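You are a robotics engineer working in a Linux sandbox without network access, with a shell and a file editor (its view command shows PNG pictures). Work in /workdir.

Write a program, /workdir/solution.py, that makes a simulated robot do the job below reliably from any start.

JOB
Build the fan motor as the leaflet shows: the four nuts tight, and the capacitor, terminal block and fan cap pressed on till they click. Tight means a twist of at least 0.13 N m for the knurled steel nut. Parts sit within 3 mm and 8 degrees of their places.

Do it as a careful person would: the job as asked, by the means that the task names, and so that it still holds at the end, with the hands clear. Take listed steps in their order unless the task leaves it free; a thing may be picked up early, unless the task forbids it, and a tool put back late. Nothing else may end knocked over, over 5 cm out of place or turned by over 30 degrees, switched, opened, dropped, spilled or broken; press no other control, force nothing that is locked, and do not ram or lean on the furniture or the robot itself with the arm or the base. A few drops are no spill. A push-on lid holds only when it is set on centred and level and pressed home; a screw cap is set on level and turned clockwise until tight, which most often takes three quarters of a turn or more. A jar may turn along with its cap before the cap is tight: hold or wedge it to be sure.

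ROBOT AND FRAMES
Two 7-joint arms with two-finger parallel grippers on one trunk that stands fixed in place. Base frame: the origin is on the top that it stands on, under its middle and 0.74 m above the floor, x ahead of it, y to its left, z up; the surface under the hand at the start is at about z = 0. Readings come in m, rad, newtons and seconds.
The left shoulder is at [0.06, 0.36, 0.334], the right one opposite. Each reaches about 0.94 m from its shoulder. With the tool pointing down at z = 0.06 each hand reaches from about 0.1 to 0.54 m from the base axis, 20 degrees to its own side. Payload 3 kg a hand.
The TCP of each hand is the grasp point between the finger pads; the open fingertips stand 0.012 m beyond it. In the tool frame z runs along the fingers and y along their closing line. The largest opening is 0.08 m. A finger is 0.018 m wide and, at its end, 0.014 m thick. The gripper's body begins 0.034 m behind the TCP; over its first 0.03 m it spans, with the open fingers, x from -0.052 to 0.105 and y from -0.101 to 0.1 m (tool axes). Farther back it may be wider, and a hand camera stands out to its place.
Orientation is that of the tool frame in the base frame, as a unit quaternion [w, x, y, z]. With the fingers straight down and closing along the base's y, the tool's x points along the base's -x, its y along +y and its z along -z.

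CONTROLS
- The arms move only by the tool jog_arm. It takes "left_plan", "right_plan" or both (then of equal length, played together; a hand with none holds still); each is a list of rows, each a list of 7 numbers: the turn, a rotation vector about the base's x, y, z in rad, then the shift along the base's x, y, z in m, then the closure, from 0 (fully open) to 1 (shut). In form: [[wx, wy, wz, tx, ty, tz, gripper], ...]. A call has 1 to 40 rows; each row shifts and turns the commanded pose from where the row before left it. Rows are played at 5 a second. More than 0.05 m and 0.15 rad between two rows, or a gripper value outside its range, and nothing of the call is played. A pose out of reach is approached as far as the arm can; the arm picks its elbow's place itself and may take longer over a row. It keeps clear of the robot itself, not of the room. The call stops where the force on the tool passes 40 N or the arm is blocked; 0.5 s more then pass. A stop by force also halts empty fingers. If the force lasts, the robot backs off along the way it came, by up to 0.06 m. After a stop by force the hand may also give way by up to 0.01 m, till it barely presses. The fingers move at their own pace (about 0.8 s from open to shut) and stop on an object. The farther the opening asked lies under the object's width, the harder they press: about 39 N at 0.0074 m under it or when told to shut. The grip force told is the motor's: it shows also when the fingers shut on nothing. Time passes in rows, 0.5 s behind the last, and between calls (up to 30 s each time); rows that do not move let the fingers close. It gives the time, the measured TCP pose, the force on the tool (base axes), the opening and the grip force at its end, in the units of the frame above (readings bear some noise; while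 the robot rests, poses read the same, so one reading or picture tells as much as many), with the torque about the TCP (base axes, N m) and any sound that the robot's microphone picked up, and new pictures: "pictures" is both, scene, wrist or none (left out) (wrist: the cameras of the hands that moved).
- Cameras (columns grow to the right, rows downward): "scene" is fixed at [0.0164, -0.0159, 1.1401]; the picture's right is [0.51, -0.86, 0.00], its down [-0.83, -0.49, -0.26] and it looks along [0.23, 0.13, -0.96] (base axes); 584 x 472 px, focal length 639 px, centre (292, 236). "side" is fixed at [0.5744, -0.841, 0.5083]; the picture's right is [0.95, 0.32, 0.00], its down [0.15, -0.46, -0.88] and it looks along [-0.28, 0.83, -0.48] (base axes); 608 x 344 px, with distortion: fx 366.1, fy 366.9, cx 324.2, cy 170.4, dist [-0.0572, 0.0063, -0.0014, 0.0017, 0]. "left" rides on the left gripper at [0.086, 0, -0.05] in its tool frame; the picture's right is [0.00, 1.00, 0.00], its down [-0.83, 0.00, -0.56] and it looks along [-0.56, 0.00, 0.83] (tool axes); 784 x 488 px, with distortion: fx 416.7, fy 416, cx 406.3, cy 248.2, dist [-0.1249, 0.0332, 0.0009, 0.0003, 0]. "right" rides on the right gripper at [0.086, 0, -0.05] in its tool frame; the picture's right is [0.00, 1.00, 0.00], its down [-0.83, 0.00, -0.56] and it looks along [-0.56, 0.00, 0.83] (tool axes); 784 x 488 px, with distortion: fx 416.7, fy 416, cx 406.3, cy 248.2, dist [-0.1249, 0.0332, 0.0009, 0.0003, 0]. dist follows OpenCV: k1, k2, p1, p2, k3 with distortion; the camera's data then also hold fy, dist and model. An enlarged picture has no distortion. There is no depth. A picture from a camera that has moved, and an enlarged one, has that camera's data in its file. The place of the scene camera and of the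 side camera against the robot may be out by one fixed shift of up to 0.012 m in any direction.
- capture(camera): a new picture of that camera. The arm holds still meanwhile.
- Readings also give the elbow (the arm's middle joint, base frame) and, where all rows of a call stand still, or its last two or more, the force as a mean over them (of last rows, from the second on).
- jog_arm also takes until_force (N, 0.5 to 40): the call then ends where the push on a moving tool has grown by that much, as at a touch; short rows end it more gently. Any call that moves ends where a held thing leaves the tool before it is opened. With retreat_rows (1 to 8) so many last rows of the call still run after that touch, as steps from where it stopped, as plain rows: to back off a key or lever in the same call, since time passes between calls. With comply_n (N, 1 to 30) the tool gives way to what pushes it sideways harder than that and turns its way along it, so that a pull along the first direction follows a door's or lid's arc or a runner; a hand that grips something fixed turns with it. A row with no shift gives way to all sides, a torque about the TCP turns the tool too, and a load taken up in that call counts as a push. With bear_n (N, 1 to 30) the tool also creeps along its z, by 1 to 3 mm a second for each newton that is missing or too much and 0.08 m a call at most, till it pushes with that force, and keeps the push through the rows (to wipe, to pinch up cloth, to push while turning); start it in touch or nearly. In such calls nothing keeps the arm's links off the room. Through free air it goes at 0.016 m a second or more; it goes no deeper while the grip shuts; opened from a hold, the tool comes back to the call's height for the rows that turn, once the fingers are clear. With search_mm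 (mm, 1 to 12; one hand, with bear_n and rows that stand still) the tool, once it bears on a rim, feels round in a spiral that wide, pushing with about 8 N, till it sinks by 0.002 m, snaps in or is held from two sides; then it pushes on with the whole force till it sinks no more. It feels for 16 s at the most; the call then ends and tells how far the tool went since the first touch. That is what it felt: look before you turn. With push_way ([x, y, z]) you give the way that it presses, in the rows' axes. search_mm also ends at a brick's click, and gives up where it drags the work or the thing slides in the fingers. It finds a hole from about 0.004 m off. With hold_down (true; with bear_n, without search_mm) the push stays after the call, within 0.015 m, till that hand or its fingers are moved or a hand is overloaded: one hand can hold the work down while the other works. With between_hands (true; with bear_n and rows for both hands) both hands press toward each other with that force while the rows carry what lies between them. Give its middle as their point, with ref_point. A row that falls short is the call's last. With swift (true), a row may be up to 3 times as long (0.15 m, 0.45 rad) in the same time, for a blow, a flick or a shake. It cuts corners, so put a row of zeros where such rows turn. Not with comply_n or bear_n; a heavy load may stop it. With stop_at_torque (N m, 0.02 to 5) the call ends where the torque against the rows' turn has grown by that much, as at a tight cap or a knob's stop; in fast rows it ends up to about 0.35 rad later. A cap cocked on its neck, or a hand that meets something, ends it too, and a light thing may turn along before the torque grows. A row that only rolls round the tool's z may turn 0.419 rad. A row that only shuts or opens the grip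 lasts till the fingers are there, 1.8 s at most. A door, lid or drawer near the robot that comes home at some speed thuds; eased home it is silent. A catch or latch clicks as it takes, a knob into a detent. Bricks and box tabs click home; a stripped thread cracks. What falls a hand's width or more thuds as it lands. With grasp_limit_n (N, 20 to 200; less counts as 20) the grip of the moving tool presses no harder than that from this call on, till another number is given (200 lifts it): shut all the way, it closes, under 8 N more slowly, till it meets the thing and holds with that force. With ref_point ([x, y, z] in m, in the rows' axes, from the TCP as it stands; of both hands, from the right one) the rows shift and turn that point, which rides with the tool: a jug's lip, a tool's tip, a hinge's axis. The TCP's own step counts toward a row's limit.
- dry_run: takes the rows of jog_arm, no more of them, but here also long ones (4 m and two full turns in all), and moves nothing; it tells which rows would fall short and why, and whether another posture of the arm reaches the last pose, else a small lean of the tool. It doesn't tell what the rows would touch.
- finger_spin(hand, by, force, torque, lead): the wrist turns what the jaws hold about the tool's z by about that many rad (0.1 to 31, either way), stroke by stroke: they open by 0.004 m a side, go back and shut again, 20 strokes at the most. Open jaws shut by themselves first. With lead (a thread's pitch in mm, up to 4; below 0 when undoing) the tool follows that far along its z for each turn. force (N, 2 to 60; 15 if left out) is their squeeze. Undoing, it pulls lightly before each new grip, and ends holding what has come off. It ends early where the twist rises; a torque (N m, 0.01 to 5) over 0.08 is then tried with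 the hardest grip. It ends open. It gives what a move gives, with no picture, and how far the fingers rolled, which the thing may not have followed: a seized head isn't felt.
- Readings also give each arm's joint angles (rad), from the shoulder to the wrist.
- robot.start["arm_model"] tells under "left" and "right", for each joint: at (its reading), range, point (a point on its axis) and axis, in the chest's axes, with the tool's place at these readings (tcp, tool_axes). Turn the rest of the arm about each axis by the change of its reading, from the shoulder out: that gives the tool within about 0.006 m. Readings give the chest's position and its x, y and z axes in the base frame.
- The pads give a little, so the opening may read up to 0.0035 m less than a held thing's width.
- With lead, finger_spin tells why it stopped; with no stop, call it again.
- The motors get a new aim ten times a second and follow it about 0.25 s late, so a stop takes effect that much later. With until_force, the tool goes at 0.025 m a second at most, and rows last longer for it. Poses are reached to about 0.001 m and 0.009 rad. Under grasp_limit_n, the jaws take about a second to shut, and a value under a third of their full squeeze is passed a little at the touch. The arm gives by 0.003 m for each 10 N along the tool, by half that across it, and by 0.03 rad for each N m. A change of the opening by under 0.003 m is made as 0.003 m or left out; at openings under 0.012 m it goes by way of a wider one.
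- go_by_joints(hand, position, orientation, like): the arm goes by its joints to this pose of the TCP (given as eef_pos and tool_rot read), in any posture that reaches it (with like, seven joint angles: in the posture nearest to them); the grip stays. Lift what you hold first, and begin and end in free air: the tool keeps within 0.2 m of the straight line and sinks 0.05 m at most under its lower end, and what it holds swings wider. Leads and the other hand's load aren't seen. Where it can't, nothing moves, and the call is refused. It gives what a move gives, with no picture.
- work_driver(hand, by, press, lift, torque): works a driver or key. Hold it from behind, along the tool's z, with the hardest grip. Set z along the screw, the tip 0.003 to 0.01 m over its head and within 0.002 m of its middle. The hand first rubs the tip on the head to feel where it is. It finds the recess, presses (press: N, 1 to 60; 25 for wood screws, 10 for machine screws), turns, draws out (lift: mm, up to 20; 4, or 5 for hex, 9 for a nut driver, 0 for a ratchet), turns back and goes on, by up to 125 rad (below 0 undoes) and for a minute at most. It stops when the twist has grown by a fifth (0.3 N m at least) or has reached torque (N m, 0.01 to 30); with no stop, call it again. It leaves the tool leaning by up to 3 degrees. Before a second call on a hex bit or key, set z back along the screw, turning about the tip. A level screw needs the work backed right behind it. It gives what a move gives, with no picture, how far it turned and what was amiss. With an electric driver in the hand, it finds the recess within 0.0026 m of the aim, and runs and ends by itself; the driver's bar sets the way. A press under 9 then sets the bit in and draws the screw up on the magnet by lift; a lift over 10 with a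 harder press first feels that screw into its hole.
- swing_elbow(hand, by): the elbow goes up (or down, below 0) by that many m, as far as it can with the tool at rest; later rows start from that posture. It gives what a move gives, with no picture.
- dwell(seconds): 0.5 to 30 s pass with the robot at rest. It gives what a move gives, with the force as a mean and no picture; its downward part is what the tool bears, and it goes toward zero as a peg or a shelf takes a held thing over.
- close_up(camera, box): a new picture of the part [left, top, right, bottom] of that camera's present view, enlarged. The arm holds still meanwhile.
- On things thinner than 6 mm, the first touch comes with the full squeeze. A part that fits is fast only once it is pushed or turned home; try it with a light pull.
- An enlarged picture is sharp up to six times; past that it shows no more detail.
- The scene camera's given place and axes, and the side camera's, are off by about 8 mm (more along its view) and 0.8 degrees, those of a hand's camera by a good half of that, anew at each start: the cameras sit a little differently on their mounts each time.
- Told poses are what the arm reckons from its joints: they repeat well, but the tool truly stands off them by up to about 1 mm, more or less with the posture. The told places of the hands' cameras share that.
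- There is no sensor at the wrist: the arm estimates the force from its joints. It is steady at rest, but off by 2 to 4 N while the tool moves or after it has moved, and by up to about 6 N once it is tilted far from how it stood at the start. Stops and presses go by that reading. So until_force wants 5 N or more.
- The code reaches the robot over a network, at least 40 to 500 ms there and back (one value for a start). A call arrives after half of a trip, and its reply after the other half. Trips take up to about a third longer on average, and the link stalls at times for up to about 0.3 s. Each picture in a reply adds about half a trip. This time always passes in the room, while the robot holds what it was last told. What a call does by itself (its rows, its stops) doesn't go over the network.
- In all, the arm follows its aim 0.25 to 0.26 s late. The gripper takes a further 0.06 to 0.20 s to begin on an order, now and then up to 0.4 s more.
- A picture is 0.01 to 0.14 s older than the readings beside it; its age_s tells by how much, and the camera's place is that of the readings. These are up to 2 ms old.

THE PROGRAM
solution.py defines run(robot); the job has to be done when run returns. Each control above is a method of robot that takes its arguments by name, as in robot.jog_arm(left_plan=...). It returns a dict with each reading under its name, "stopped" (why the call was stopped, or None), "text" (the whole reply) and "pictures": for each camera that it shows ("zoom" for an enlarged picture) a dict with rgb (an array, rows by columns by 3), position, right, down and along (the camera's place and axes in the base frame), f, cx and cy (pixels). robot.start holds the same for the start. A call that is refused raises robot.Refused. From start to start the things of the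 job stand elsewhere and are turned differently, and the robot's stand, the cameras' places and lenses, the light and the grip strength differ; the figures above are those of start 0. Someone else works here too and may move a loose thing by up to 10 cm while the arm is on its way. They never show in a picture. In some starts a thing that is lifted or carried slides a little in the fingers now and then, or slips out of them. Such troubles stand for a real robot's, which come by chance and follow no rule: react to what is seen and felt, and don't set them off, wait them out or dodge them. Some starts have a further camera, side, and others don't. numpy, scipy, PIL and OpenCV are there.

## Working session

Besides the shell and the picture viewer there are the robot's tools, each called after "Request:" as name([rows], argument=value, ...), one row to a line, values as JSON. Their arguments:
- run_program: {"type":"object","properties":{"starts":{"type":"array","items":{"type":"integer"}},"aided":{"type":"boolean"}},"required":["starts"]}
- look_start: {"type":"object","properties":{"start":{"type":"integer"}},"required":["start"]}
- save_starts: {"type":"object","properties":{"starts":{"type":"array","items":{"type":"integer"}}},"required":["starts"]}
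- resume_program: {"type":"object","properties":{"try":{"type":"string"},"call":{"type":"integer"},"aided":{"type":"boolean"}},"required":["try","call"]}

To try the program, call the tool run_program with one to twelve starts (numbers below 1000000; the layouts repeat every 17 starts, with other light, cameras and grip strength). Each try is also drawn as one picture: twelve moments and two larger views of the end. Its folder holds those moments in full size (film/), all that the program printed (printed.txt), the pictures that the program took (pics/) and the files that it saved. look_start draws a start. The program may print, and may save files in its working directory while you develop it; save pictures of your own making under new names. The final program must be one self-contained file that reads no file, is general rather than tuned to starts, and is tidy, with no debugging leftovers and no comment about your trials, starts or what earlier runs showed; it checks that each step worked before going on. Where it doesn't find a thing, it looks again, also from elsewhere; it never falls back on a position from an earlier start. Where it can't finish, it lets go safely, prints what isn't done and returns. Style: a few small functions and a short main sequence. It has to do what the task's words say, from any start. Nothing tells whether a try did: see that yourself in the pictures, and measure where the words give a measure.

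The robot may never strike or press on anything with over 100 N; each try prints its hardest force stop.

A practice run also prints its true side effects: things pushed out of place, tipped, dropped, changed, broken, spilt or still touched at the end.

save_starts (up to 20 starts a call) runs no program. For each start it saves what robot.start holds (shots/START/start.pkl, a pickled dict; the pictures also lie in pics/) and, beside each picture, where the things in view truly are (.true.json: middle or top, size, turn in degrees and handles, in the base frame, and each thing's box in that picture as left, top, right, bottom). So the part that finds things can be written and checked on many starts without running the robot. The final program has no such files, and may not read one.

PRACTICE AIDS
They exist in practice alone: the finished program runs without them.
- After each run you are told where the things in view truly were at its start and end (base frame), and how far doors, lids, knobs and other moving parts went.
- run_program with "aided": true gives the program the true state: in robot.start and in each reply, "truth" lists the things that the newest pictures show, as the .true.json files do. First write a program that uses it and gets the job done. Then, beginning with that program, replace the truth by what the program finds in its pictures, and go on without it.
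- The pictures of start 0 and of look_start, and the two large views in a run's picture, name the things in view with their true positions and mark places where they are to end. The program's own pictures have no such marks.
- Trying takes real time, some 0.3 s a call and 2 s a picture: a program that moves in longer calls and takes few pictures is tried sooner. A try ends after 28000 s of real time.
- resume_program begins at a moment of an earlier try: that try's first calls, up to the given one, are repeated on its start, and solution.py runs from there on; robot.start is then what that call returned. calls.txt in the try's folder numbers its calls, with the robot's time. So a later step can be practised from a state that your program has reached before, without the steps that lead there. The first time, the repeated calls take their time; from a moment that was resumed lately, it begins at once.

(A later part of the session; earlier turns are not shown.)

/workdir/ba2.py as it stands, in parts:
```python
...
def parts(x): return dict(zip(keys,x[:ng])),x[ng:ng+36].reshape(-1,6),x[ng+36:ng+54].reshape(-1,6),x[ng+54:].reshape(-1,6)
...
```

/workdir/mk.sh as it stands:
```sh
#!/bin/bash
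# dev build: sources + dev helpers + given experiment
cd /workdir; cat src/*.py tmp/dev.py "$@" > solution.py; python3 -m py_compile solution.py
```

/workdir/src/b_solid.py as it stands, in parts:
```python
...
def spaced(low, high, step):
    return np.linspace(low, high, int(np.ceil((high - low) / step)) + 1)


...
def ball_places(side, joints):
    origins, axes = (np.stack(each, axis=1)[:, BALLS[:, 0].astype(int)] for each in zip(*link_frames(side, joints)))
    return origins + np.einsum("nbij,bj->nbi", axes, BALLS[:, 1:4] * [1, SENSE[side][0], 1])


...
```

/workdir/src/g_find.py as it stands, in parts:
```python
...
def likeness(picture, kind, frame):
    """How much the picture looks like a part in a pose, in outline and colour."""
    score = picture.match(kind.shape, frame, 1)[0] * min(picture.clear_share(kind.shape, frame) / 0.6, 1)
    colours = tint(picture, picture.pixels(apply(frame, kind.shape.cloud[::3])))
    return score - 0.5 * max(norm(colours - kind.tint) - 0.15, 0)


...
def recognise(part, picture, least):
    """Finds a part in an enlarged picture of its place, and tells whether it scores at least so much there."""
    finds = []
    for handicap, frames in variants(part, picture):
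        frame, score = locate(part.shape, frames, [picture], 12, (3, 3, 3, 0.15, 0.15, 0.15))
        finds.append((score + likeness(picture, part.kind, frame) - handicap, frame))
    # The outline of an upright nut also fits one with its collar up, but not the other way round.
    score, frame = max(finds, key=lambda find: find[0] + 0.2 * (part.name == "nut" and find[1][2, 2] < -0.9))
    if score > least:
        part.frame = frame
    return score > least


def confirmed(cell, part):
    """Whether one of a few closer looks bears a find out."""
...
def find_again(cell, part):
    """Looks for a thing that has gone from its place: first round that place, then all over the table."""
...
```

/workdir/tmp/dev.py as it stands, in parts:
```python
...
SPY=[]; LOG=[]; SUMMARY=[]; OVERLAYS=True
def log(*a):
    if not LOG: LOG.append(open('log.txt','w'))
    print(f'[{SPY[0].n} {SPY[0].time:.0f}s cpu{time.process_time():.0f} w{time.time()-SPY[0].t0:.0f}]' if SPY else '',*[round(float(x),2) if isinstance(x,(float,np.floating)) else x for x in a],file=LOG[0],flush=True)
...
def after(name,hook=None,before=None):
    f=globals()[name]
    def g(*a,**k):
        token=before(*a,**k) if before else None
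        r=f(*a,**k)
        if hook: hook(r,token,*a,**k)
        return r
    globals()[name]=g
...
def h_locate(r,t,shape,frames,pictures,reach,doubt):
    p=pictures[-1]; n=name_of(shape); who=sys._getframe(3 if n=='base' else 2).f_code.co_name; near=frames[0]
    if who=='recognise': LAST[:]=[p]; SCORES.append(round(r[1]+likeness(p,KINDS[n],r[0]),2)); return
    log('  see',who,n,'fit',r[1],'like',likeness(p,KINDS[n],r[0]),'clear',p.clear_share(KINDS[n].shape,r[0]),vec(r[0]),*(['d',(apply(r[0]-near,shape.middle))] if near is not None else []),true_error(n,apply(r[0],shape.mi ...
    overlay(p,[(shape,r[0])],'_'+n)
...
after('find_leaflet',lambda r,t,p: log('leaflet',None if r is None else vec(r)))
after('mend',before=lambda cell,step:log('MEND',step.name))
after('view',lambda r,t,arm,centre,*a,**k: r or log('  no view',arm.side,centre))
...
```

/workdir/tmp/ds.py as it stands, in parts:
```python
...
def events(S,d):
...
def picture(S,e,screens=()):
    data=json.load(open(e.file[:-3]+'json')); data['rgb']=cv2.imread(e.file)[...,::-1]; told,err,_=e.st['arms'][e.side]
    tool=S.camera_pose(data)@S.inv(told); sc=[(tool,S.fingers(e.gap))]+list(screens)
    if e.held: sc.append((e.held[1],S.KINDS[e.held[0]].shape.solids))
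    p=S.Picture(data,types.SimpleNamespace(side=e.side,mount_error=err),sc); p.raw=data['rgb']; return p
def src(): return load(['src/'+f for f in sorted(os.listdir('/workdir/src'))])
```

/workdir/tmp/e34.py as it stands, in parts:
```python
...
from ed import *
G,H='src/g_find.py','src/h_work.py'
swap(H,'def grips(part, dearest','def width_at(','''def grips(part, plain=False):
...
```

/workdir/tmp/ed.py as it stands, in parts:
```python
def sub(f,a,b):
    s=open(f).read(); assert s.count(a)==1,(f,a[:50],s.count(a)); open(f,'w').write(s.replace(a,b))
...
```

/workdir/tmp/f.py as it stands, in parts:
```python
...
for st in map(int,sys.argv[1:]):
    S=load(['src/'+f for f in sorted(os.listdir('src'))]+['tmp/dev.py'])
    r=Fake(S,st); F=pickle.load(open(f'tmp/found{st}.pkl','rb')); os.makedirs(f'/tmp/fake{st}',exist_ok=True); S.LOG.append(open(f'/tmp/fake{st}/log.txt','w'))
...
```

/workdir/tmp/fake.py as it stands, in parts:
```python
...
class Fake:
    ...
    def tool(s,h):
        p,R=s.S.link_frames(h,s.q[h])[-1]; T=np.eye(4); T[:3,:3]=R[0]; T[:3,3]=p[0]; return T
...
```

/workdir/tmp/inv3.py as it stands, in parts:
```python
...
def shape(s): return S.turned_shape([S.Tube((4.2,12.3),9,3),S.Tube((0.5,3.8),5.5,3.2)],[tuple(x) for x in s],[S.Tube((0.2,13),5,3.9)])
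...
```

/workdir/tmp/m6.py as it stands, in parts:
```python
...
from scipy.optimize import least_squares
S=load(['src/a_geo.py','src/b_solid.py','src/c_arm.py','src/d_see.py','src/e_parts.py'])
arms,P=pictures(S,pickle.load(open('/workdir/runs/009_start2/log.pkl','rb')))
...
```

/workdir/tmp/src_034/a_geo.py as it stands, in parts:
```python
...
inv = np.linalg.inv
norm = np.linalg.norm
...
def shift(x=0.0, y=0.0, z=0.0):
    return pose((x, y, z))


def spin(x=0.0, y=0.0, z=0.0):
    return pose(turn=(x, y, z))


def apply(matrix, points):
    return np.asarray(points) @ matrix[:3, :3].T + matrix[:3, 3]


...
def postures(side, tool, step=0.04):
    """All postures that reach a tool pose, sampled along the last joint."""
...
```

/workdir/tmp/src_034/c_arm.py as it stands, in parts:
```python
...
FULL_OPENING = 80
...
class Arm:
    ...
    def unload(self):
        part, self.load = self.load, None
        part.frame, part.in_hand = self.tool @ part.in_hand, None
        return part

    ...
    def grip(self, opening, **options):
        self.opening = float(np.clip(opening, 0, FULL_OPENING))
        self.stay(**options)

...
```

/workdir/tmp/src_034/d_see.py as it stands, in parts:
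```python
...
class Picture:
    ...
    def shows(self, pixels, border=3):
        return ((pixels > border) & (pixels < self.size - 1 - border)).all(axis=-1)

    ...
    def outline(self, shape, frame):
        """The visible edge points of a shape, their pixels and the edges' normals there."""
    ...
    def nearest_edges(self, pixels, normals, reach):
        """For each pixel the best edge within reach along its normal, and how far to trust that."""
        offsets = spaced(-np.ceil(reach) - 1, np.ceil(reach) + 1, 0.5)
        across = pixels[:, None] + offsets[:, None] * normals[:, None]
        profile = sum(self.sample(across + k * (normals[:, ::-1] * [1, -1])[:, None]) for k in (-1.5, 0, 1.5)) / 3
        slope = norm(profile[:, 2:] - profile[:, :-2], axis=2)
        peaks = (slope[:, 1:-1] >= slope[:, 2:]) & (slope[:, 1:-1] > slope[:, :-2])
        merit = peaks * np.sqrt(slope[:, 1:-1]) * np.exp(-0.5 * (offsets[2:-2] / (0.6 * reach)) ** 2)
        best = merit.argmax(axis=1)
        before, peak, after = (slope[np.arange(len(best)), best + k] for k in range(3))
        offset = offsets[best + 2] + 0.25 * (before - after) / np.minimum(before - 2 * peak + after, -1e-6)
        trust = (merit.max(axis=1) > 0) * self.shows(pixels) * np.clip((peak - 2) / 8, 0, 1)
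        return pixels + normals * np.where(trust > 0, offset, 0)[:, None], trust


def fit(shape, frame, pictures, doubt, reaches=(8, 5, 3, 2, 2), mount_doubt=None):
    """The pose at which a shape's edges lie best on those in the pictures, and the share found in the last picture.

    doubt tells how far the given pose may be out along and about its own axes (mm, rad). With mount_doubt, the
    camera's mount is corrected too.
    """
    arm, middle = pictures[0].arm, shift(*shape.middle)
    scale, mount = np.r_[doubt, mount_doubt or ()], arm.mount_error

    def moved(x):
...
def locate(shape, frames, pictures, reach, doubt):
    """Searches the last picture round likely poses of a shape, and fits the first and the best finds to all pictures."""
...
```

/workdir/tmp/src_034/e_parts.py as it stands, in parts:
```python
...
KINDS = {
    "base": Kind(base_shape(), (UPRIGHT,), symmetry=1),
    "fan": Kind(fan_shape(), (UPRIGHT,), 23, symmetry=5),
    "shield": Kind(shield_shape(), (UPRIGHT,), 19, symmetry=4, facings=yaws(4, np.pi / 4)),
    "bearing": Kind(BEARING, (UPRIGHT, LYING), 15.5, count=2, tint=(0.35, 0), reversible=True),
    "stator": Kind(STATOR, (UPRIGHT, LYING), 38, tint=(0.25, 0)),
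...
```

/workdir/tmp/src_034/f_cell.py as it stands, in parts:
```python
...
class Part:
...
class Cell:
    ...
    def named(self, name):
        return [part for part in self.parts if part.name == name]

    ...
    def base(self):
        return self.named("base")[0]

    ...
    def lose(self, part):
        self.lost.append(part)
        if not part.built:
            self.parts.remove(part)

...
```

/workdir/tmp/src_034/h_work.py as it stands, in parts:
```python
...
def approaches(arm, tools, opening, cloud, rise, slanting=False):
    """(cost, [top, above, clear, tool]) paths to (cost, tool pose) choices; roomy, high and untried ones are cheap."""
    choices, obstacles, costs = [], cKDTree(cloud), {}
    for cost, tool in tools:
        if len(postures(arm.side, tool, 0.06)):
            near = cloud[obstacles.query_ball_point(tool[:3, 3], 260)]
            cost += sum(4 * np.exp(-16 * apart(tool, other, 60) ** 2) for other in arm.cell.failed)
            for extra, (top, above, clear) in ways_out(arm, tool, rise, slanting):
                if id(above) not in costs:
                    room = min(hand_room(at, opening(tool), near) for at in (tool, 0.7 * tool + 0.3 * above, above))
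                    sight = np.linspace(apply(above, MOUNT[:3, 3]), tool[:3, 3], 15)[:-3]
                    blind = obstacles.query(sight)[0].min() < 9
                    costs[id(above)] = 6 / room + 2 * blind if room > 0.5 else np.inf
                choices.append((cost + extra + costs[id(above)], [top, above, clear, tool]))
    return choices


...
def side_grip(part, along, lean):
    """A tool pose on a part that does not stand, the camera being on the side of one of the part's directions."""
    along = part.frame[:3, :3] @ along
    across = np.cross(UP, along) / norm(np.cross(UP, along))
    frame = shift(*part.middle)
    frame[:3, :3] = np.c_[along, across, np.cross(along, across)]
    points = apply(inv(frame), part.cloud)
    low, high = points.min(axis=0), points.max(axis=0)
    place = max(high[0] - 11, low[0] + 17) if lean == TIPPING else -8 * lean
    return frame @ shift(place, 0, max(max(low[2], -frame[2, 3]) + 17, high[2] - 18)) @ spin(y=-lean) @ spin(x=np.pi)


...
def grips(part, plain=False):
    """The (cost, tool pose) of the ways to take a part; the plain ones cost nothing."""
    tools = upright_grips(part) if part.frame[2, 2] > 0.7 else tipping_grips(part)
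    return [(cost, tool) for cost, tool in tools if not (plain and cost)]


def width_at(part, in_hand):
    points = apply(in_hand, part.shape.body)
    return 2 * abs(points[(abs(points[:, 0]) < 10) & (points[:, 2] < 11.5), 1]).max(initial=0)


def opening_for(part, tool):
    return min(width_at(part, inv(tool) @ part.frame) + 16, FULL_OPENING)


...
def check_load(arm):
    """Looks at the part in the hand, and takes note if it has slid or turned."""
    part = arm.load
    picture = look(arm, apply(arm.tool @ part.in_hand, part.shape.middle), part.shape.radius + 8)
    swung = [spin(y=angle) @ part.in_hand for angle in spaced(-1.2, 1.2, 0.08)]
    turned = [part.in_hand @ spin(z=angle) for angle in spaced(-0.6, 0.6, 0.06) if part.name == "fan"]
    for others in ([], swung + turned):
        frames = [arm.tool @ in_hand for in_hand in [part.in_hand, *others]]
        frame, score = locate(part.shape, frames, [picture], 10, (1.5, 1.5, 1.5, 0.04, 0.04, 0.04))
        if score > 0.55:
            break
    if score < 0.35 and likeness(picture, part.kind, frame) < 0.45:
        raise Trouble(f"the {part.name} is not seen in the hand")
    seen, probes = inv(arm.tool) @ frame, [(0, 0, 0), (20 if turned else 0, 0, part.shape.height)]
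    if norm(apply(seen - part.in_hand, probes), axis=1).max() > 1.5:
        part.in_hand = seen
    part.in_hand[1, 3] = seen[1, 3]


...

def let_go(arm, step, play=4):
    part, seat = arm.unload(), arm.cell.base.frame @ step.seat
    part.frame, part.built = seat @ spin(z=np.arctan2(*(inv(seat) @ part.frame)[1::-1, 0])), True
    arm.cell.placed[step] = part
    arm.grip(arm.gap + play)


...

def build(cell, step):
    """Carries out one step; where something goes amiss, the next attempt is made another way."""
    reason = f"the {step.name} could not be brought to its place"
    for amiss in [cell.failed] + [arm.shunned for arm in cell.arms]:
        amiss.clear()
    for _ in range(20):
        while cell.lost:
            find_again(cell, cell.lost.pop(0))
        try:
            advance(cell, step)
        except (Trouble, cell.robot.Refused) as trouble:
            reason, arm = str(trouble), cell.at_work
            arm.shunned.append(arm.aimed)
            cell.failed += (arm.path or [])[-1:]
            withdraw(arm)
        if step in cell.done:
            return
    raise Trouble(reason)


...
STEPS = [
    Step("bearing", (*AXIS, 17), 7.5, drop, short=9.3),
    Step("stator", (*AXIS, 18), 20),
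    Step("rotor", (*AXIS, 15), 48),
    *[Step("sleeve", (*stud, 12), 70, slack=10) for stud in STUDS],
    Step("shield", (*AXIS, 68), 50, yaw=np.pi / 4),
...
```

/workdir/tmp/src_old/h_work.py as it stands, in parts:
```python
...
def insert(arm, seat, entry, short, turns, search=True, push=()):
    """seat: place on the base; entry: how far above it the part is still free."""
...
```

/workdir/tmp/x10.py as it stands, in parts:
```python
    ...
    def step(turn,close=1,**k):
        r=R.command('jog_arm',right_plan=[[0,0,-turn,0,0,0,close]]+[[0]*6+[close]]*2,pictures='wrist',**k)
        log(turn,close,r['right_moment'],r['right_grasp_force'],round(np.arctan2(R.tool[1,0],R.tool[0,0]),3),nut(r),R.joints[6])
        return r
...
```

```bash
cd /workdir; grep -n -B12 -A22 "did not click" runs/034_start95/log.txt | cut -c1-230; echo; grep -B6 -A12 "stands proud" runs/034_start85/log.txt | cut -c1-200; echo;  grep -B6 -A12 "stands proud" runs/034_start89/log.txt | cut -c1-200
```

```text
398-[581 1469s cpu382 w3191]   see check_base base fit 0.7 like 0.14 clear 0.27 [  351.      42.26    -0.6     -0.21     1.54 -1559.1 ] d [ 0.21 -0.04 -0.6 ] 
399-[582 1472s cpu382 w3200]    > jog_arm {'until_force': 7} stopped in row 5 (left hand): 
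400-[582 1472s cpu382 w3200]      at [375.2 -23.   76.9] [-1.4  1.5 -0.5] [-0.17, -0.05, 0.0] gap 23.4
401-[583 1474s cpu382 w3203]      at [375.9 -23.3  73.2] [-1.1  3.1  5.4] [-0.2, 0.23, 0.11] gap 23.4
402-[584 1475s cpu382 w3207]    > jog_arm {'until_force': 7} stopped in row 4 (left hand): 
403-[584 1475s cpu382 w3207]      at [376.1 -24.2  71.5] [-0.3  0.7 -2.1] [-0.24, 0.21, 0.03] gap 23.4
404-[584 1475s cpu382 w3207]   lowered [ 0.8  -0.7   8.75] [-0.3  0.7 -2.1] [ 0.88  0.36  0.    2.37 -0.04  0.45 -0.73] ''
405-[585 1477s cpu382 w3211]      at [376.3 -24.7  71.2] [ 0.1  1.9 10.9] [-0.19, 0.38, 0.08] gap 23.4
406-[586 1478s cpu382 w3216]      at [376.5 -24.8  71.1] [ 0.1  0.2 17.2] [-0.1, 0.36, 0.07] gap 23.4
407-[587 1480s cpu382 w3220]      at [376.9 -25.1  70.8] [-3.5  1.9 21.3] [-0.14, 0.23, 0.01] gap 23.4
408-[588 1481s cpu382 w3224]      at [377.  -25.5  70.3] [-4.7  3.2 25.8] [-0.06, 0.28, 0.03] gap 23.4
409-[589 1483s cpu382 w3228]      at [377.2 -25.7  69.9] [-5.5  1.6 29.2] [-0.09, 0.3, 0.03] gap 23.4
410:[589 1483s cpu382 w3228] TROUBLE the capacitor did not click in build advance install press
411-[590 1484s cpu382 w3230]    > jog_arm {'until_force': 12} stopped in row 2 (left hand): 
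412-[590 1484s cpu382 w3230]      at [377.2 -25.4  70. ] [-0.6  1.   0.7] [-0.32, 0.25, 0.02] gap 23.4
413-[592 1488s cpu383 w3242] INSTALL left capacitor (62, 24, 12)
414-[594 1493s cpu384 w3266]   see check_load capacitor fit 0.49 like 0.53 clear 0.99 [374.11 -16.94 158.27 -14.27 -32.97  16.4 ] d [ 0.62  0.74 -0.48] 
415-[594 1493s cpu384 w3266]   see check_load capacitor fit 0.84 like 0.69 clear 0.99 [375.27 -18.59 157.66 -73.49 -74.55  17.01] d [ 0.74  0.53 -1.21] 
416-[594 1493s cpu384 w3266]   held capacitor gap 23.4 [   -2.4      0.89   -51.52    40.04    -6.58 -2010.1 ] change [ -3.07   0.19   1.71  40.14 107.67  -0.69]
417-[595 1493s cpu386 w3272]   see check_base base fit 0.89 like 0.43 clear 0.43 [  350.58    42.63    -1.09     0.45     1.74 -1558.25] d [-0.38  0.32 -1.09] 
418-[597 1498s cpu387 w3291]   see check_load capacitor fit 0.91 like 0.74 clear 0.99 [375.04 -19.09  31.13  -4.1   -3.52   9.28] d [-0.06  0.11 -0.15] 
419-[597 1498s cpu387 w3291]   held capacitor gap 23.4 [   -4.86    -0.98   -52.67   -93.78    21.79 -2008.46] change [0. 0. 0. 0. 0. 0.]
420-[598 1498s cpu388 w3296]   see check_base base fit 0.9 like 0.28 clear 0.32 [  350.71    42.26    -0.79    -0.25     0.75 -1557.61] d [ 0.15 -0.39 -0.79] 
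421-[599 1503s cpu388 w3331]    > jog_arm {'until_force': 7} stopped in row 11 (left hand): 
422-[599 1503s cpu388 w3331]      at [375.7 -18.2  70.2] [-0.3  2.8  0.5] [-0.42, -0.07, 0.08] gap 23.4
423-[599 1503s cpu388 w3331]   lowered [0.11 0.3  6.13] [-0.3  2.8  0.5] [ 0.77  0.36  0.1   2.36 -0.06  0.49 -3.35] ''
424-[600 1504s cpu388 w3343]      at [376.  -19.   68.4] [-2.3  1.7 10.9] [-0.29, -0.13, 0.15] gap 23.4
425-[601 1506s cpu388 w3355]    > jog_arm {'bear_n': 17} heard: snap
426-[601 1506s cpu388 w3355]      at [376.1 -18.9  64.4] [-5.1  3.5 17.8] [-0.1, -0.02, 0.13] gap 23.4
427-[602 1508s cpu388 w3365]   let go 27.4 [-2.3  0.  -2. ] 'snap'
428-[605 1512s cpu388 w3377] STEP 15 fan
429-[608 1523s cpu392 w3410] PICK right fan [ 370.51 -409.32    7.96] top [ 370.3  -408.36  210.  ] tool [ 370.48 -409.22   22.96  612.36 3078.54  -10.  ] slant [0. 0. 0.] [ 0.25 -0.59 -0.47  2.94 -0.39  0.77  0.52]
430-[609 1523s cpu392 w3413]   see recognise fan fit 0 like 0.84 clear 1.0 [ 370.28 -409.34    1.19   -0.55    3.63  881.99]  [1.78, 1.78, 1.75, 1.78]
431-[611 1526s cpu392 w3420]   see refine fan fit 0.84 like 0.82 clear 1.0 [ 370.72 -409.21   -0.13    2.79   -0.13  883.17] d [ 0.43  0.09 -1.33] 
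432-[613 1530s cpu393 w3433]   see refine fan fit 0.85 like 0.63 clear 0.83 [ 370.7  -409.15   -0.09    2.4     2.66  882.27] d [-0.    0.07  0.04] 

[125 272s cpu82 w602]   see check_load rotor fit 0.86 like 0.54 clear 0.7 [ 354.12  111.51   70.22    1.22    8.33 -679.34] d [-0.05  0.15 -0.04] 
[125 272s cpu82 w602]   held rotor gap 7.4 [  46.13   -0.14  -61.56   -1.29 -649.73    3.82] change [ 0.   -0.12 -0.   -0.    0.    0.  ]
[126 272s cpu82 w606]   see check_base base fit 0.87 like 0.56 clear 0.54 [  358.66    76.07    -0.68     1.43     2.39 -1465.03] d [ 0.01 -0.09 -0.68] 
[127 280s cpu82 w619]   lowered [-1.29 -0.43 -0.43] [ 0.4  0.4 -0.9] [0.7  0.34 0.   2.29 0.01 1.16 0.01] ''
[128 281s cpu82 w622]   let go 11.5 [0.2 0.2 0.8] ''
[130 283s cpu82 w627]   proud rotor 3.81 fit 0.89 like 0.66 clear 0.98 [  1.34  -0.07   3.49   1.01 -21.3   -0.  ] 
[130 283s cpu82 w627] TROUBLE the rotor stands proud in run build advance inspect
[133 288s cpu82 w633] MEND rotor
[136 293s cpu85 w643]   see check_base base fit 0.88 like 0.63 clear 0.7 [  358.12    76.21    -0.51     2.02     0.69 -1464.96] d [-0.58  0.06 -0.51] 
[138 299s cpu85 w651]   lowered [-0.41 -0.08  0.7 ] [-0.3  0.8  2.3] [ 0.68 -0.05  0.02  2.77  0.    0.43 -0.76] ''
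[140 302s cpu85 w657]   proud rotor 0.82 fit 0.9 like 0.61 clear 0.84 [ 0.4   0.05  0.73  0.85 -6.09 -0.  ] 
[141 304s cpu85 w659] STEP 3 sleeve
[144 320s cpu93 w685] PICK right sleeve [260.04 236.58  33.65] top [259.66 236.78 210.  ] tool [  259.95   236.63    61.65 -2611.83  1745.17    -5.74] slant [0. 0. 0.] [ 0.89  0.4   0.39  1.88 -0.19  
[145 320s cpu95 w688]   see recognise sleeve fit 0 like 0.83 clear 1.0 [259.63 236.99   4.89  -2.24  -1.14   0.05]  [1.66, 1.17, 1.66, 0.33, 0.52, 0.32, 0.31, 0.51, 0.32, 0.33, 0.48, 0.45, 0.43, 0.9, 
[147 324s cpu95 w692]   see refine sleeve fit 0.84 like 0.83 clear 1.0 [259.73 236.79   5.91   0.53   0.17   0.06] d [ 0.13 -0.28  1.02] 
[149 328s cpu95 w698]   see refine sleeve fit 0.63 like 0.81 clear 1.0 [259.89 236.64   6.43   2.61   0.32   0.08] d [ 0.16 -0.2   0.53] 
[150 330s cpu95 w700]   gripped sleeve 11.1 want 11.66 N 33.9 [1.  2.2 2.9]
[152 334s cpu95 w708] INSTALL right sleeve (-69, -34, 12)
[154 336s cpu96 w715]   see check_load sleeve fit 0.77 like 0.7 clear 0.98 [317.51 141.31 154.58   5.06  -0.53 103.22] d [ 0.26  0.38 -0.18] 

[356 916s cpu427 w2087]   see check_load sleeve fit 0.96 like 0.62 clear 0.99 [304.7   87.15  89.88 -18.77 -12.83 181.19] d [0.02 0.22 0.42] 
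[356 916s cpu427 w2087]   held sleeve gap 11.2 [  -31.39     0.07   -51.3   -605.49   249.74 -2294.75] change [ 0.   -0.04  0.   -0.   -0.    0.  ]
[357 916s cpu428 w2090]   see check_base base fit 0.87 like 0.65 clear 0.67 [  270.45    89.36    -0.35    -2.08    -1.26 -1653.03] d [-0.19  0.15 -0.35] 
[358 926s cpu428 w2106]   lowered [-0.74  0.22 -0.33] [-0.9  0.8  3.1] [ 0.86  0.41  0.12  2.28  0.86  0.64 -2.32] ''
[359 927s cpu428 w2107]   let go 15.2 [-0.3  1.6 -0.4] ''
[361 929s cpu428 w2110]   proud sleeve 12.29 fit 0.77 like 0.26 clear 0.88 [ 0.23  0.42 12.14  9.5  -2.49  0.  ] 
[361 929s cpu428 w2110] TROUBLE the sleeve stands proud in run build advance inspect
[365 936s cpu428 w2116] MEND sleeve
[368 940s cpu430 w2124]   see check_base base fit 0.89 like 0.73 clear 0.66 [  270.53    89.79    -0.19    -1.25    -1.59 -1654.57] d [ 0.08  0.5  -0.19] 
[370 947s cpu430 w2129]   lowered [0.01 0.44 0.77] [ 0.4 -0.9  5. ] [ 1.04  0.35  0.03  2.36 -0.02  0.42 -1.71] ''
[372 948s cpu431 w2132]   proud sleeve 0.96 fit 0.77 like 0.6 clear 0.89 [  0.35  -0.42   0.7   -9.78 -14.12   0.  ] 
[373 951s cpu431 w2134] STEP 5 sleeve
[375 971s cpu447 w2163] PICK right sleeve [205.76 368.73  30.89] top [275.04 355.12 210.  ] tool [  206.1    368.71    61.88 -2892.74   285.64  1012.67] slant [0. 0. 0.] [ 0.75  1.    0.66  1.08  0.12
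[376 971s cpu449 w2167]   see recognise sleeve fit 0 like 0.82 clear 1.0 [206.93 368.9    4.51  -5.43  -7.32  99.98]  [1.8, 1.5, 1.79, 0.35, 0.3, 0.8, 0.26, 0.37, 0.84, 0.38, 0.31, 1.02, 0.66, 0.23, 0
[378 974s cpu449 w2171]   see refine sleeve fit 0.83 like 0.77 clear 1.0 [207.14 369.59   4.92  -5.62  -9.59  99.99] d [0.15 0.7  0.4 ] 
[380 979s cpu449 w2176]   see refine sleeve fit 0.75 like 0.82 clear 0.97 [207.53 369.57   5.34  -4.87  -3.27  99.99] d [ 0.57 -0.03  0.43] 
[381 980s cpu449 w2179]   gripped sleeve 11.2 want 12.0 N 37.5 [-0.6  2.3  0.6]
[383 984s cpu450 w2186] INSTALL right sleeve (-69, 34, 12)
[385 988s cpu450 w2196]   see check_load sleeve fit 0.86 like 0.78 clear 0.99 [ 337.1   192.41  152.7    -4.83   -8.11 1225.01] d [0.04 0.4  0.23] 
```

```bash
cd /workdir; cat runs/03[2-4]_start*/log.txt | grep "  proud" | python3 -c "
import sys,collections,numpy as np
R=collections.defaultdict(list)
for l in sys.stdin:
    w=l.split('proud')[1].split(); R[w[0]].append((float(w[1]),float(w[3]),float(w[5])))
for k,v in R.items():
    v=np.array(v); print(k,len(v),'h',np.percentile(v[:,0],[0,50,95,100]).round(1),'fit',np.percentile(v[:,1],[0,10,50]).round(2),'sum',np.percentile(v[:,1]+v[:,2],[0,10,50]).round(2))
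"; grep -n -B8 -A8 "slipped" runs/034_start101/log.txt | cut -c1-220; sed -n '55,75p' runs/034_start101/calls.txt | cut -c1-100
```

```text
bearing 72 h [-0.6  0.2  1.   6.2] fit [0.26 0.88 0.93] sum [0.67 1.66 1.75]
stator 34 h [-0.5 -0.1  0.4  0.5] fit [0.43 0.78 0.82] sum [0.74 1.36 1.42]
rotor 35 h [-1.4 -0.5  0.6  3.8] fit [0.81 0.85 0.89] sum [1.34 1.4  1.46]
sleeve 137 h [-0.9  0.1  1.  12.3] fit [0.34 0.68 0.81] sum [0.72 1.23 1.44]
shield 34 h [-0.4  0.2  0.9  1.2] fit [0.79 0.81 0.88] sum [1.34 1.37 1.44]
nut 133 h [-0.9  0.3  0.9  1.7] fit [0.13 0.74 0.85] sum [0.35 1.4  1.56]
fan 27 h [-0.5  0.1  0.5  0.6] fit [0.37 0.64 0.87] sum [0.67 1.27 1.56]
24-[62 152s cpu59 w410]   see refine bearing fit 0.85 like 0.85 clear 1.0 [321.86 193.5   11.98  -1.48   6.07 100.03] d [-0.17 -0.1   0.36] 
25-[63 154s cpu59 w412]   gripped bearing 20.1 want 21.85 N 39.8 [-0.5 -0.7  1.9]
26-[65 157s cpu60 w418] INSTALL left bearing (-35, 0, 17)
27-[67 160s cpu60 w423]   see check_load bearing fit 0.89 like 0.73 clear 1.0 [ 342.27   21.28  194.45   -2.06    3.21 -240.96] d [-0.14 -0.09  0.19] 
28-[67 160s cpu60 w423]   held bearing gap 20.1 [  -0.57   -0.    -16.17    0.09   -0.63 -292.38] change [ 0.   -0.07  0.   -0.   -0.    0.  ]
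29-[68 160s cpu61 w426]   see check_base base fit 0.79 like 0.76 clear 1.0 [  343.15   -13.85    -0.47     0.51     0.57 -1548.62] d [-0.    0.03 -0.47] 
30-[69 163s cpu61 w429]    > jog_arm  stopped in row 6 (left hand): the held thing left the tool; the commanded pose is now the measured one
31-[69 163s cpu61 w429] TROUBLE stopped in row 6 (left hand): the held thing left the tool; the commanded pose is now the measured one in build advance install move
32:[70 164s cpu61 w430] TROUBLE a part slipped out of the fingers in withdraw slide jog _cmd command
33-[73 170s cpu61 w435] FIND bearing [342.28  20.88  51.93]
34-[75 172s cpu62 w440]   cand bearing
35-[75 172s cpu64 w445]   cand bearing
36-[77 176s cpu65 w451]   cand bearing
37-[77 176s cpu67 w454]   cand bearing 0.46@[ 242. -159.   25.] 0.40@[221. 113.  24.] 0.38@[444. 100.  24.]
38-[79 182s cpu69 w462]   see recognise bearing fit 0 like 0.45 clear 1.0 [  243.38  -161.21    26.66 -2368.35     3.76  2033.65]  [np.float64(0.52), np.float64(1.06), np.float64(0.21), np.float64(0.99), np.float64(0.74)
39-[80 190s cpu71 w470] PICK left bearing [ 239.92 -161.15   26.14] top [ 294.18 -162.06  210.  ] tool [  252.36  -161.36    34.11 -3085.32    26.03   574.74] slant [0. 0. 0.] [ 0.99  0.32  0.07  1.96  0.34  1.08 -2.28]
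40-[81 190s cpu72 w473]   see recognise bearing fit 0 like 0.46 clear 1.0 [  239.    -168.14     3.6  -1445.92    21.95  2778.75]  [np.float64(0.05), np.float64(0.14), np.float64(0.01), np.float64(0.37), np.float64(0.39)
55 131.1 s go_by_joints
56 131.3 s close_up
57 143.3 s go_by_joints
58 143.4 s close_up
59 147.1 s jog_arm
60 147.2 s close_up
61 151.7 s jog_arm
62 151.8 s close_up
63 153.5 s jog_arm
64 155.6 s jog_arm
65 157.2 s jog_arm
66 159.7 s go_by_joints
67 159.8 s close_up
68 160.1 s close_up
69 163.0 s jog_arm
70 164.1 s jog_arm
71 165.6 s jog_arm
72 168.3 s jog_arm
73 170.0 s jog_arm
74 172.1 s go_by_joints
75 172.2 s close_up
```

```bash
cd /workdir; cat > tmp/e36.py <<'EOF'
import sys; sys.path.insert(0,'tmp')
from ed import *
sub('src/d_see.py','''        return pixels + normals * np.where(trust > 0, offset, 0)[:, None], trust
''','''        return pixels + normals * np.where(trust > 0, offset, 0)[:, None], trust

    def agreement(self, shape, frame):
        """The share of a shape's edges that are found in their places; it is low unless these run in all directions."""
        _, pixels, normals = self.outline(shape, frame)
        if len(pixels) < 12:
            return 0.0
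        found, trust = self.nearest_edges(pixels, normals, 2)
        weights = trust * (norm(found - pixels, axis=1) < 1.5), self.shows(found)
        seen, shown = (np.sqrt(abs(np.linalg.det(normals.T * weight @ normals))) for weight in weights)
        return seen / max(shown, 15)
''')
sub('src/g_find.py','''        frame, score = locate(part.shape, frames, [picture], 12, (3, 3, 3, 0.15, 0.15, 0.15))
        finds.append((score + likeness(picture, part.kind, frame) - handicap, frame))
''','''        frame, _ = locate(part.shape, frames, [picture], 12, (3, 3, 3, 0.15, 0.15, 0.15))
        finds.append((picture.agreement(part.shape, frame) + likeness(picture, part.kind, frame) - handicap, frame))
''')
sub('src/h_work.py','''    frame = shift(*part.middle)
    frame[:3, :3] = np.c_[along''','''    frame = shift(*apply(part.frame, part.shape.body.mean(axis=0)))
    frame[:3, :3] = np.c_[along''')
sub('src/h_work.py','''    return [(cost, tool) for cost, tool in tools if not (plain and cost)]
''','''    return [(cost, tool) for cost, tool in tools if not (plain and cost) and opening_for(part, tool) <= FULL_OPENING]
''')
sub('src/h_work.py','''    return min(width_at(part, inv(tool) @ part.frame) + 16, FULL_OPENING)
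''','''    return width_at(part, inv(tool) @ part.frame) + 16
''')
sub('src/h_work.py','''    for others in ([], swung + turned):
''','''    slid = [shift(z=z) @ part.in_hand for z in (8, 16, 24)]
    for others in ([], swung + turned + slid):
''')
sub('src/h_work.py','''def let_go(arm, step, play=4):
    part, seat = arm.unload(), arm.cell.base.frame @ step.seat
    part.frame, part.built = seat @ spin(z=np.arctan2(*(inv(seat) @ part.frame)[1::-1, 0])), True
    arm.cell.placed[step] = part
    arm.grip(arm.gap + play)
''','''def on_seat(cell, step, part):
    """The pose of a part in its place, turned as it is now."""
    seat = cell.base.frame @ step.seat
    return seat @ spin(z=np.arctan2(*(inv(seat) @ part.frame)[1::-1, 0]))


def settle(cell, step, part):
    part.frame, part.built, cell.placed[step] = on_seat(cell, step, part), True, part


def let_go(arm, step, play=4):
    settle(arm.cell, step, arm.unload())
    arm.grip(arm.gap + play)
''')
sub('src/h_work.py','''def build(cell, step):
''','''def fell_into_place(cell, step, lost):
    """Whether a part that was lost over its place is found there. It stays if a push is all that it needs."""
    if lost.built or lost.name != step.name:
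        return False
    seat = shift(z=step.slack) @ on_seat(cell, step, lost)
    part = Part(step.name, seat)
    if norm((lost.frame - seat)[:2, 3]) > 30 or not confirmed(cell, part) or norm((part.frame - seat)[:3, 3]) > 15:
        return False
    cell.parts.append(part)
    if step.finish in (let_go, drop) and abs(part.frame[2, 2]) > 0.95:
        settle(cell, step, part)
    return True


def build(cell, step):
''')
sub('src/h_work.py','''            find_again(cell, cell.lost.pop(0))
''','''            part = cell.lost.pop(0)
            if not fell_into_place(cell, step, part):
                find_again(cell, part)
''')
EOF
python3 tmp/e36.py
cat > tmp/t36.py <<'EOF'
import sys; sys.path.insert(0,'/workdir/tmp')
from ds import *
S=src()
for k,v in S.KINDS.items(): print(k,v.shape.body.mean(0).round(1),v.shape.middle)
for e in events(S,'runs/034_start89'):
    if e.n==126 and e.who=='check_load':
        e.held=None; p=picture(S,e); told,err,_=e.st['arms'][e.side]; tool=p.told@S.inv(told)
        in_hand=S.inv(tool)@e.frame
        frames=[tool@S.shift(z=z)@in_hand for z in (0,8,16,24)]+[tool@S.spin(y=a)@in_hand for a in S.spaced(-1.2,1.2,.08)]
        f,s=S.locate(S.ROTOR,frames,[p],10,(1.5,1.5,1.5,.04,.04,.04)); print(s,S.likeness(p,S.KINDS['rotor'],f),(f-e.frame)[:3,3]); break
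EOF
OMP_NUM_THREADS=1 python3 tmp/t36.py
```

```text
base [-7.9 -0.  15.7] [ 0.  0. 41.]
fan [-0. -0.  8.] [0. 0. 8.]
shield [0.  0.  4.4] [0.  0.  8.5]
bearing [-0.  -0.   3.5] [0.  0.  3.5]
stator [-0.  -0.  23.2] [ 0.  0. 23.]
sleeve [-0. -0. 28.] [ 0.  0. 28.]
stand [0.  0.  7.1] [ 0.   0.  12.5]
cap [-0.  -0.   8.6] [0. 0. 7.]
block [ 0.  0. 10.] [0.   0.   9.95]
nut [-0.  -0.   6.6] [0.  0.  6.5]
capacitor [-0.  -0.  23.7] [ 0.   0.  24.5]
rotor [-0.   0.  37.1] [ 0.   0.  51.5]
0.8316901634479391 0.5403543710708618 [  2.44   1.92 -20.17]
```

```bash
cd /workdir; cat > tmp/e36b.py <<'EOF'
import sys; sys.path.insert(0,'tmp')
from ed import *
sub('src/h_work.py',''' and opening_for(part, tool) <= FULL_OPENING]''',']')
sub('src/h_work.py','''    return width_at(part, inv(tool) @ part.frame) + 16
''','''    return min(width_at(part, inv(tool) @ part.frame) + 16, FULL_OPENING)
''')
sub('src/h_work.py','''        if len(postures(arm.side, tool, 0.06)):
            near''','''        if len(postures(arm.side, tool, 0.06)) and opening(tool) < FULL_OPENING:
            near''')
sub('tmp/dev.py',"SCORES.append(round(r[1]+likeness(p,KINDS[n],r[0]),2))","SCORES.append(round(float(p.agreement(shape,r[0])+likeness(p,KINDS[n],r[0])),2))")
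sub('tmp/dev.py',"after('mend',","after('fell_into_place',lambda r,t,cell,step,part: log('  fell into place',r))\nafter('mend',")
EOF
python3 tmp/e36b.py
export OMP_NUM_THREADS=1
(TO=3 python3 tmp/f.py 0 3 7 > tmp/a.txt 2>&1 &) ; TO=3 timeout 500 python3 tmp/f.py 1 10 12 ; sleep 20; cat tmp/a.txt; grep -c "no view" /tmp/fake{0,1,3,7,10,12}/log.txt
```

```text
1 The fan motor is built.
calls 98 cpu 18 | 
   hops 30 19s
10 The fan motor is built.
calls 127 cpu 52 | 
   hops 44 38s
12 The fan motor is built.
calls 124 cpu 78 | 
   hops 41 26s
0 The fan motor is built.
calls 105 cpu 21 | 
   hops 37 22s
3 The fan motor is built.
calls 107 cpu 37 | 
   hops 39 17s
7 The fan motor is built.
calls 98 cpu 51 | 
   hops 30 16s
/tmp/fake0/log.txt:0
/tmp/fake1/log.txt:0
/tmp/fake3/log.txt:0
/tmp/fake7/log.txt:0
/tmp/fake10/log.txt:0
/tmp/fake12/log.txt:0
```

```bash
cd /workdir; ls runs/034_start101/state*; cat > tmp/x36.py <<'EOF'

RESUME='/workdir/runs/034_start101/'+[f for f in __import__('os').listdir('/workdir/runs/034_start101') if f.endswith('_0bearing.pkl')][0]
_resumed=resumed
def resumed(robot):
    cell=_resumed(robot); SPY[0].n=73
    part=min(cell.named('bearing'),key=lambda p:norm(p.middle-[322,193,15])); part.frame=shift(342.28,20.88,48); cell.lose(part)
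    cell.at_work=cell.arms[0]; cell.arms[1].parked=ball_places('right',cell.arms[1].joints)[0]
    return cell
del STEPS[2:]
EOF
./mk.sh tmp/x36.py; sed -n 12,23p runs/034_start101/log.txt | cut -c1-160
```

```text
runs/034_start101/state056_0bearing.pkl
runs/034_start101/state162_1stator.pkl
[54 106s cpu30 w216]   cand sleeve 0.85@[238. 148.  34.] 0.82@[245. 268.  34.] 0.81@[242. 208.  34.] 0.75@[249. 328.  33.]
[54 106s cpu34 w236]   cand stand 0.77@[409. 153.  16.] 0.44@[233. -63.  13.] 0.39@[264.  -2.  17.] 0.39@[451.  33.  24.] 0.37@[229.   9.  14.]
[54 106s cpu35 w244]   cand cap 0.84@[ 174. -101.    6.] 0.48@[186. -93.  22.]
[54 106s cpu38 w263]   cand block 0.74@[220. -64.   6.] 0.48@[229. -59.  20.]
[54 106s cpu40 w275]   cand nut 0.88@[ 267. -380.   20.] 0.84@[ 299. -270.   11.] 0.82@[ 337. -183.   12.] 0.78@[  85. -191.    6.]
[54 106s cpu43 w294]   cand capacitor 0.76@[239.   1.  12.] 0.59@[247.  -2.  25.] 0.36@[238.  14.  24.]
[54 106s cpu47 w318]   cand rotor 0.55@[452.  37.  51.] 0.41@[452.  40.  67.]
[56 131s cpu52 w353]   see recognise rotor fit 0 like 0.64 clear 1.0 [451.37  36.33  -1.17   0.15   2.35 200.02]  [1.45, 1.06, 1.4, 0.23, 0.32, 0.29, 0.34, 0.4,
[56 131s cpu53 w356] STEP 0 bearing
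[57 143s cpu57 w387] PICK left bearing [321.27 193.52  15.81] top [324.12 191.81 210.  ] tool [  321.52   193.37    27.8    609.29 -3063.12   -25.97] slant [0. 
[58 143s cpu59 w397]   see recognise bearing fit 0 like 0.87 clear 1.0 [321.91 193.54  11.94   0.13   7.31 100.01]  [1.8, 1.81, 1.83, 0.52, 0.3, 0.5, 0.32, 0.78
[60 147s cpu59 w403]   see refine bearing fit 0.84 like 0.82 clear 1.0 [322.03 193.59  11.61  -3.83   3.67 100.01] d [ 0.11  0.06 -0.33] 
```

Request:
resume_program(try="034_start101", call=73)

```text
start 101: the program ran to its end; ended at 294 s after 57 calls; force stops 0; side effects: none; picture: runs/036_start101/film.png
truly, at the start (base frame, m): motor base middle [0.344, -0.014, 0.041], turned -89.0 degrees; ball bearing middle [0.327, 0.273, 0.017], turned -93.0 degrees; ball bearing middle [0.322, 0.194, 0.017], turned -93.0 degrees; small wound stator middle [0.196, 0.421, 0.023], turned -126.0 degrees; rotor middle [0.452, 0.037, 0.052], turned -148.0 degrees; distance sleeve middle [0.25, 0.328, 0.034], turned -93.0 degrees; distance sleeve middle [0.246, 0.268, 0.034], turned -93.0 degrees; distance sleeve middle [0.243, 0.208, 0.034], turned -93.0 degrees; distance sleeve middle [0.239, 0.148, 0.034], turned -93.0 degrees; end shield middle [0.438, -0.223, 0.015], turned -91.0 degrees; white fan middle [0.419, -0.407, 0.014], turned -24.0 degrees; knurled steel nut middle [0.337, -0.182, 0.013], turned -171.0 degrees; knurled steel nut middle [0.086, -0.19, 0.007], turned -29.0 degrees; knurled steel nut middle [0.3, -0.27, 0.013], turned 5.0 degrees; knurled steel nut middle [0.267, -0.378, 0.013], turned -91.0 degrees; capacitor middle [0.239, 0.001, 0.013], turned 8.0 degrees
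truly, at the end (base frame, m): motor base middle [0.344, -0.014, 0.041], turned -89.0 degrees; ball bearing middle [0.326, 0.273, 0.017], turned -93.0 degrees; ball bearing middle [0.343, 0.021, 0.021], turned -106.0 degrees; small wound stator middle [0.343, 0.021, 0.041], turned -11.0 degrees; rotor middle [0.452, 0.037, 0.052], turned -148.0 degrees; distance sleeve middle [0.249, 0.328, 0.034], turned -93.0 degrees; distance sleeve middle [0.246, 0.268, 0.034], turned -93.0 degrees; distance sleeve middle [0.243, 0.208, 0.034], turned -93.0 degrees; distance sleeve middle [0.239, 0.148, 0.034], turned -93.0 degrees; end shield middle [0.438, -0.223, 0.015], turned -91.0 degrees; white fan middle [0.419, -0.407, 0.014], turned -24.0 degrees; knurled steel nut middle [0.337, -0.182, 0.013], turned -171.0 degrees; knurled steel nut middle [0.086, -0.19, 0.007], turned -29.0 degrees; knurled steel nut middle [0.3, -0.27, 0.013], turned 5.0 degrees; knurled steel nut middle [0.267, -0.378, 0.013], turned -91.0 degrees; capacitor middle [0.239, 0.001, 0.013], turned 8.0 degrees
The fan motor is built.
calls 129 cpu 37 |
```

```bash
cd /workdir; cut -c1-200 runs/036_start101/log.txt | head -50
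```

```text
[73 171s cpu1 w4] STEP 0 bearing
[75 173s cpu3 w11]   see recognise bearing fit 0 like 0.95 clear 1.0 [ 343.06   21.01   18.42   67.31 -186.39 -199.12]  [1.92, 1.91, 0.82, 0.73, 0.8, 0.74, 0.76, 1.54, 1.86, 1.02, 0.66, 0.88, 1.09, 0.
[75 173s cpu3 w11]   fell into place True
[75 173s cpu3 w11] MEND bearing
[78 180s cpu5 w24]   see check_base base fit 0.68 like 0.68 clear 0.84 [  343.09   -13.34    -0.56     0.51    -0.14 -1547.99] d [-0.09  0.57 -0.56] 
[80 186s cpu5 w35]   lowered [0.52 0.55 1.13] [-1.4 -1.5  4.7] [ 0.9   0.36 -0.02  2.56  0.02  0.22 -0.66] ''
[82 188s cpu5 w41]   proud bearing 0.1 fit 0.92 like 0.85 clear 0.94 [ 0.03 -0.21  0.05  3.36  1.38  0.  ] 
[83 191s cpu5 w45] STEP 1 stator
[84 201s cpu13 w68] PICK left stator [195.74 420.86  20.1 ] top [319.27 369.97 210.  ] tool [  197.89   419.93    37.91  -457.38 -2304.88  -196.35] slant [ 44.42 -18.29  60.05] [ 0.02 -0.17  0.09  2.6
[85 201s cpu16 w74]   see recognise stator fit 0 like 0.72 clear 1.0 [196.37 420.47  -0.55  -6.57 -11.66   0.16]  [1.53, 1.36, 1.58, 0.77, 0.74, 0.76, 0.73, 0.7, 0.68, 0.9, 0.82, 0.72, 0.97, 0.87, 1.0
[87 205s cpu16 w82]   see refine stator fit 0.9 like 0.74 clear 1.0 [195.9  420.56  -1.34  -4.51  -5.38   0.15] d [-0.32  0.04 -0.79] 
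[89 211s cpu16 w91]   see refine stator fit 0.79 like 0.53 clear 0.75 [195.89 420.55  -1.07  -2.43  -1.8    0.14] d [ 0.07 -0.05  0.27] 
[90 213s cpu16 w95]   gripped stator 57.8 want 57.72 N 39.0 [0.8 0.  2. ]
[92 217s cpu16 w106] SET left
[96 226s cpu18 w133]   see check_load stator fit 0.82 like 0.59 clear 0.76 [ 187.57 -210.76   49.42   -2.79   -0.26  400.38] d [-0.09 -0.23 -0.56] 
[96 226s cpu18 w133]   held stator gap 57.4 [  26.98    0.    -30.12 -157.1  -785.    373.86] change [-0.   -0.26  0.   -0.   -0.   -0.  ]
[98 231s cpu18 w147]    > jog_arm {'until_force': 6} stopped in row 15 (left hand): 
[98 231s cpu18 w147]      at [ 189.7 -210.3   40.5] [ 1.6 -1.6 -2.3] [0.21, -0.22, 0.03] gap 57.4
[101 236s cpu18 w155]   set down [ 186.93 -210.54   23.17] [-0.  0.  1.]
[104 253s cpu31 w191] PICK left stator [ 186.93 -210.54   23.17] top [ 186.93 -196.24  210.  ] tool [ 186.93 -216.98   39.72 2116.21 2116.21 -212.33] slant [0. 0. 0.] [ 1.11  0.16  0.23  2.27  0.02  0
[105 253s cpu34 w196]   see recognise stator fit 0 like 0.71 clear 1.0 [ 187.95 -210.45   -0.93    8.08   -4.63  290.56]  [1.5, 1.07, 1.45, 0.58, 0.72, 0.63, 0.76, 0.83, 0.74, 0.81, 0.88, 0.87, 0.92, 
[107 258s cpu34 w204]   see refine stator fit 0.65 like 0.73 clear 1.0 [ 187.92 -210.57   -1.      4.92   -6.39  290.55] d [-0.08 -0.05 -0.07] 
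[109 263s cpu35 w213]   see refine stator fit 0.69 like 0.62 clear 0.97 [ 187.86 -210.63   -1.03    3.46   -5.43  290.53] d [-0.04 -0.02 -0.03] 
[110 265s cpu35 w215]   gripped stator 57.4 want 57.78 N 40.3 [ 0.3 -2.9  1.1]
[112 268s cpu35 w226] INSTALL left stator (-35, 0, 18)
[115 273s cpu35 w238]   see check_load stator fit 0.75 like 0.53 clear 0.97 [ 317.5    21.72  170.29   -0.1     4.28 1851.16] d [-0.71 -0.11  0.18] 
[115 273s cpu35 w238]   held stator gap 57.4 [ -14.17    0.    -38.09  186.93  138.39 1859.93] change [ 0.   -0.14  0.    0.   -0.   -0.  ]
[116 273s cpu36 w242]   see check_base base fit 0.81 like 0.82 clear 0.98 [  343.27   -13.88    -0.47     0.36     0.68 -1548.09] d [ 0.19 -0.57 -0.47] 
[118 276s cpu36 w249]   see check_load stator fit 0.74 like 0.52 clear 0.97 [ 341.67   20.79   45.68    3.47    6.33 1860.74] d [-0.75  0.03  0.18] 
[118 276s cpu36 w249]   held stator gap 57.4 [ -14.17   -0.14  -38.09  186.93  138.39 1859.93] change [ 0.   -0.03  0.    0.   -0.   -0.  ]
[119 276s cpu37 w252]   see check_base base fit 0.78 like 0.73 clear 0.76 [  343.35   -13.89    -0.59    -0.09     1.17 -1548.23] d [ 0.11 -0.04 -0.59] 
[120 281s cpu37 w261]    > jog_arm {'until_force': 7} stopped in row 15 (left hand): 
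[120 281s cpu37 w261]      at [349.7  21.2  56.7] [ 1.2 -0.2 -0.1] [0.0, 0.22, 0.06] gap 57.4
[120 281s cpu37 w261]   lowered [ 0.79  0.03 -0.87] [ 1.2 -0.2 -0.1] [ 1.2   0.32 -0.34  2.61 -0.39  0.11  1.25] ''
[121 282s cpu37 w264]   let go 61.2 [ 1.2 -0.3  1.7] ''
[123 284s cpu37 w269]   proud stator 0.07 fit 0.78 like 0.66 clear 0.94 [ 0.45  0.55 -0.22 18.04 -6.01  0.  ] 
```

```bash
cd /workdir; awk 'length>120 {print FILENAME":"FNR": "$0}' src/*.py; python3 -m pyflakes --version; python3 -m pycodestyle --version; cat src/*.py > /tmp/all.py; python3 - <<'EOF'
import ast,re
s=open('/tmp/all.py').read(); t=ast.parse(s)
names=set()
for n in ast.walk(t):
    if isinstance(n,(ast.FunctionDef,ast.ClassDef)): names.add(n.name)
for n in t.body:
    if isinstance(n,ast.Assign):
        for x in ast.walk(n):
            if isinstance(x,ast.Name) and isinstance(x.ctx,ast.Store): names.add(x.id)
print([n for n in names if len(re.findall(r'\b'+n+r'\b',s))<2])
print(sorted(((n.end_lineno-n.lineno+1,n.name) for n in ast.walk(t) if isinstance(n,ast.FunctionDef)),reverse=True)[:10])
print([i for i,m in enumerate(re.finditer(r'\n\n\n\n',s))], len(s.split('\n')))
EOF
```

```text
src/b_solid.py:66:         Box((67, 92), (-13, 13), (-84, -47)), Box((92, 106), (-13, 13), (-84, -53)), Box((20, 70), (-6, 6), (-100, -65))]
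src/d_see.py:45:                 edges.append(line(*[(*barrel.at + barrel.outer * np.array([np.cos(a), np.sin(a)]), z) for z in barrel.z]))
src/d_see.py:221:     """Searches the last picture round likely poses of a shape, and fits the first and the best finds to all pictures."""
src/e_parts.py:14:     solids = [Box((-89.6, 89.6), (-51.7, 51.7), (0, 11)), Tube((12, 32), 32.7, 29.1, AXIS), Tube((12, 28), 29, 26, AXIS),
src/e_parts.py:28:     arm = [line((14, 7.5, 5), (42, 4.9, 5)), line((14, -7.5, 5), (42, -4.9, 5)), rings((7.3, 4.9), (3.4, 4.9), at=ends[0])]
src/f_cell.py:96:     data = cell.robot.close_up(camera=arm.side, box=[int(v) for v in (*middle - half, *middle + half)])["pictures"]["zoom"]
src/g_find.py:6: TOURS = [(0, [(430, 60), (430, 400), (200, 440), (190, 110)]), (0.9, [(520, 380), (330, 500), (90, 500), (130, 60), (340, 0)]),
[]
[(38, 'fit'), (23, 'postures'), (22, 'candidates'), (20, 'plans'), (20, 'build'), (19, 'pick'), (19, 'match'), (18, 'mend'), (18, 'look'), (18, 'check_load')]
[0] 1819
python3.13: No module named pyflakes
python3.13: No module named pycodestyle
```

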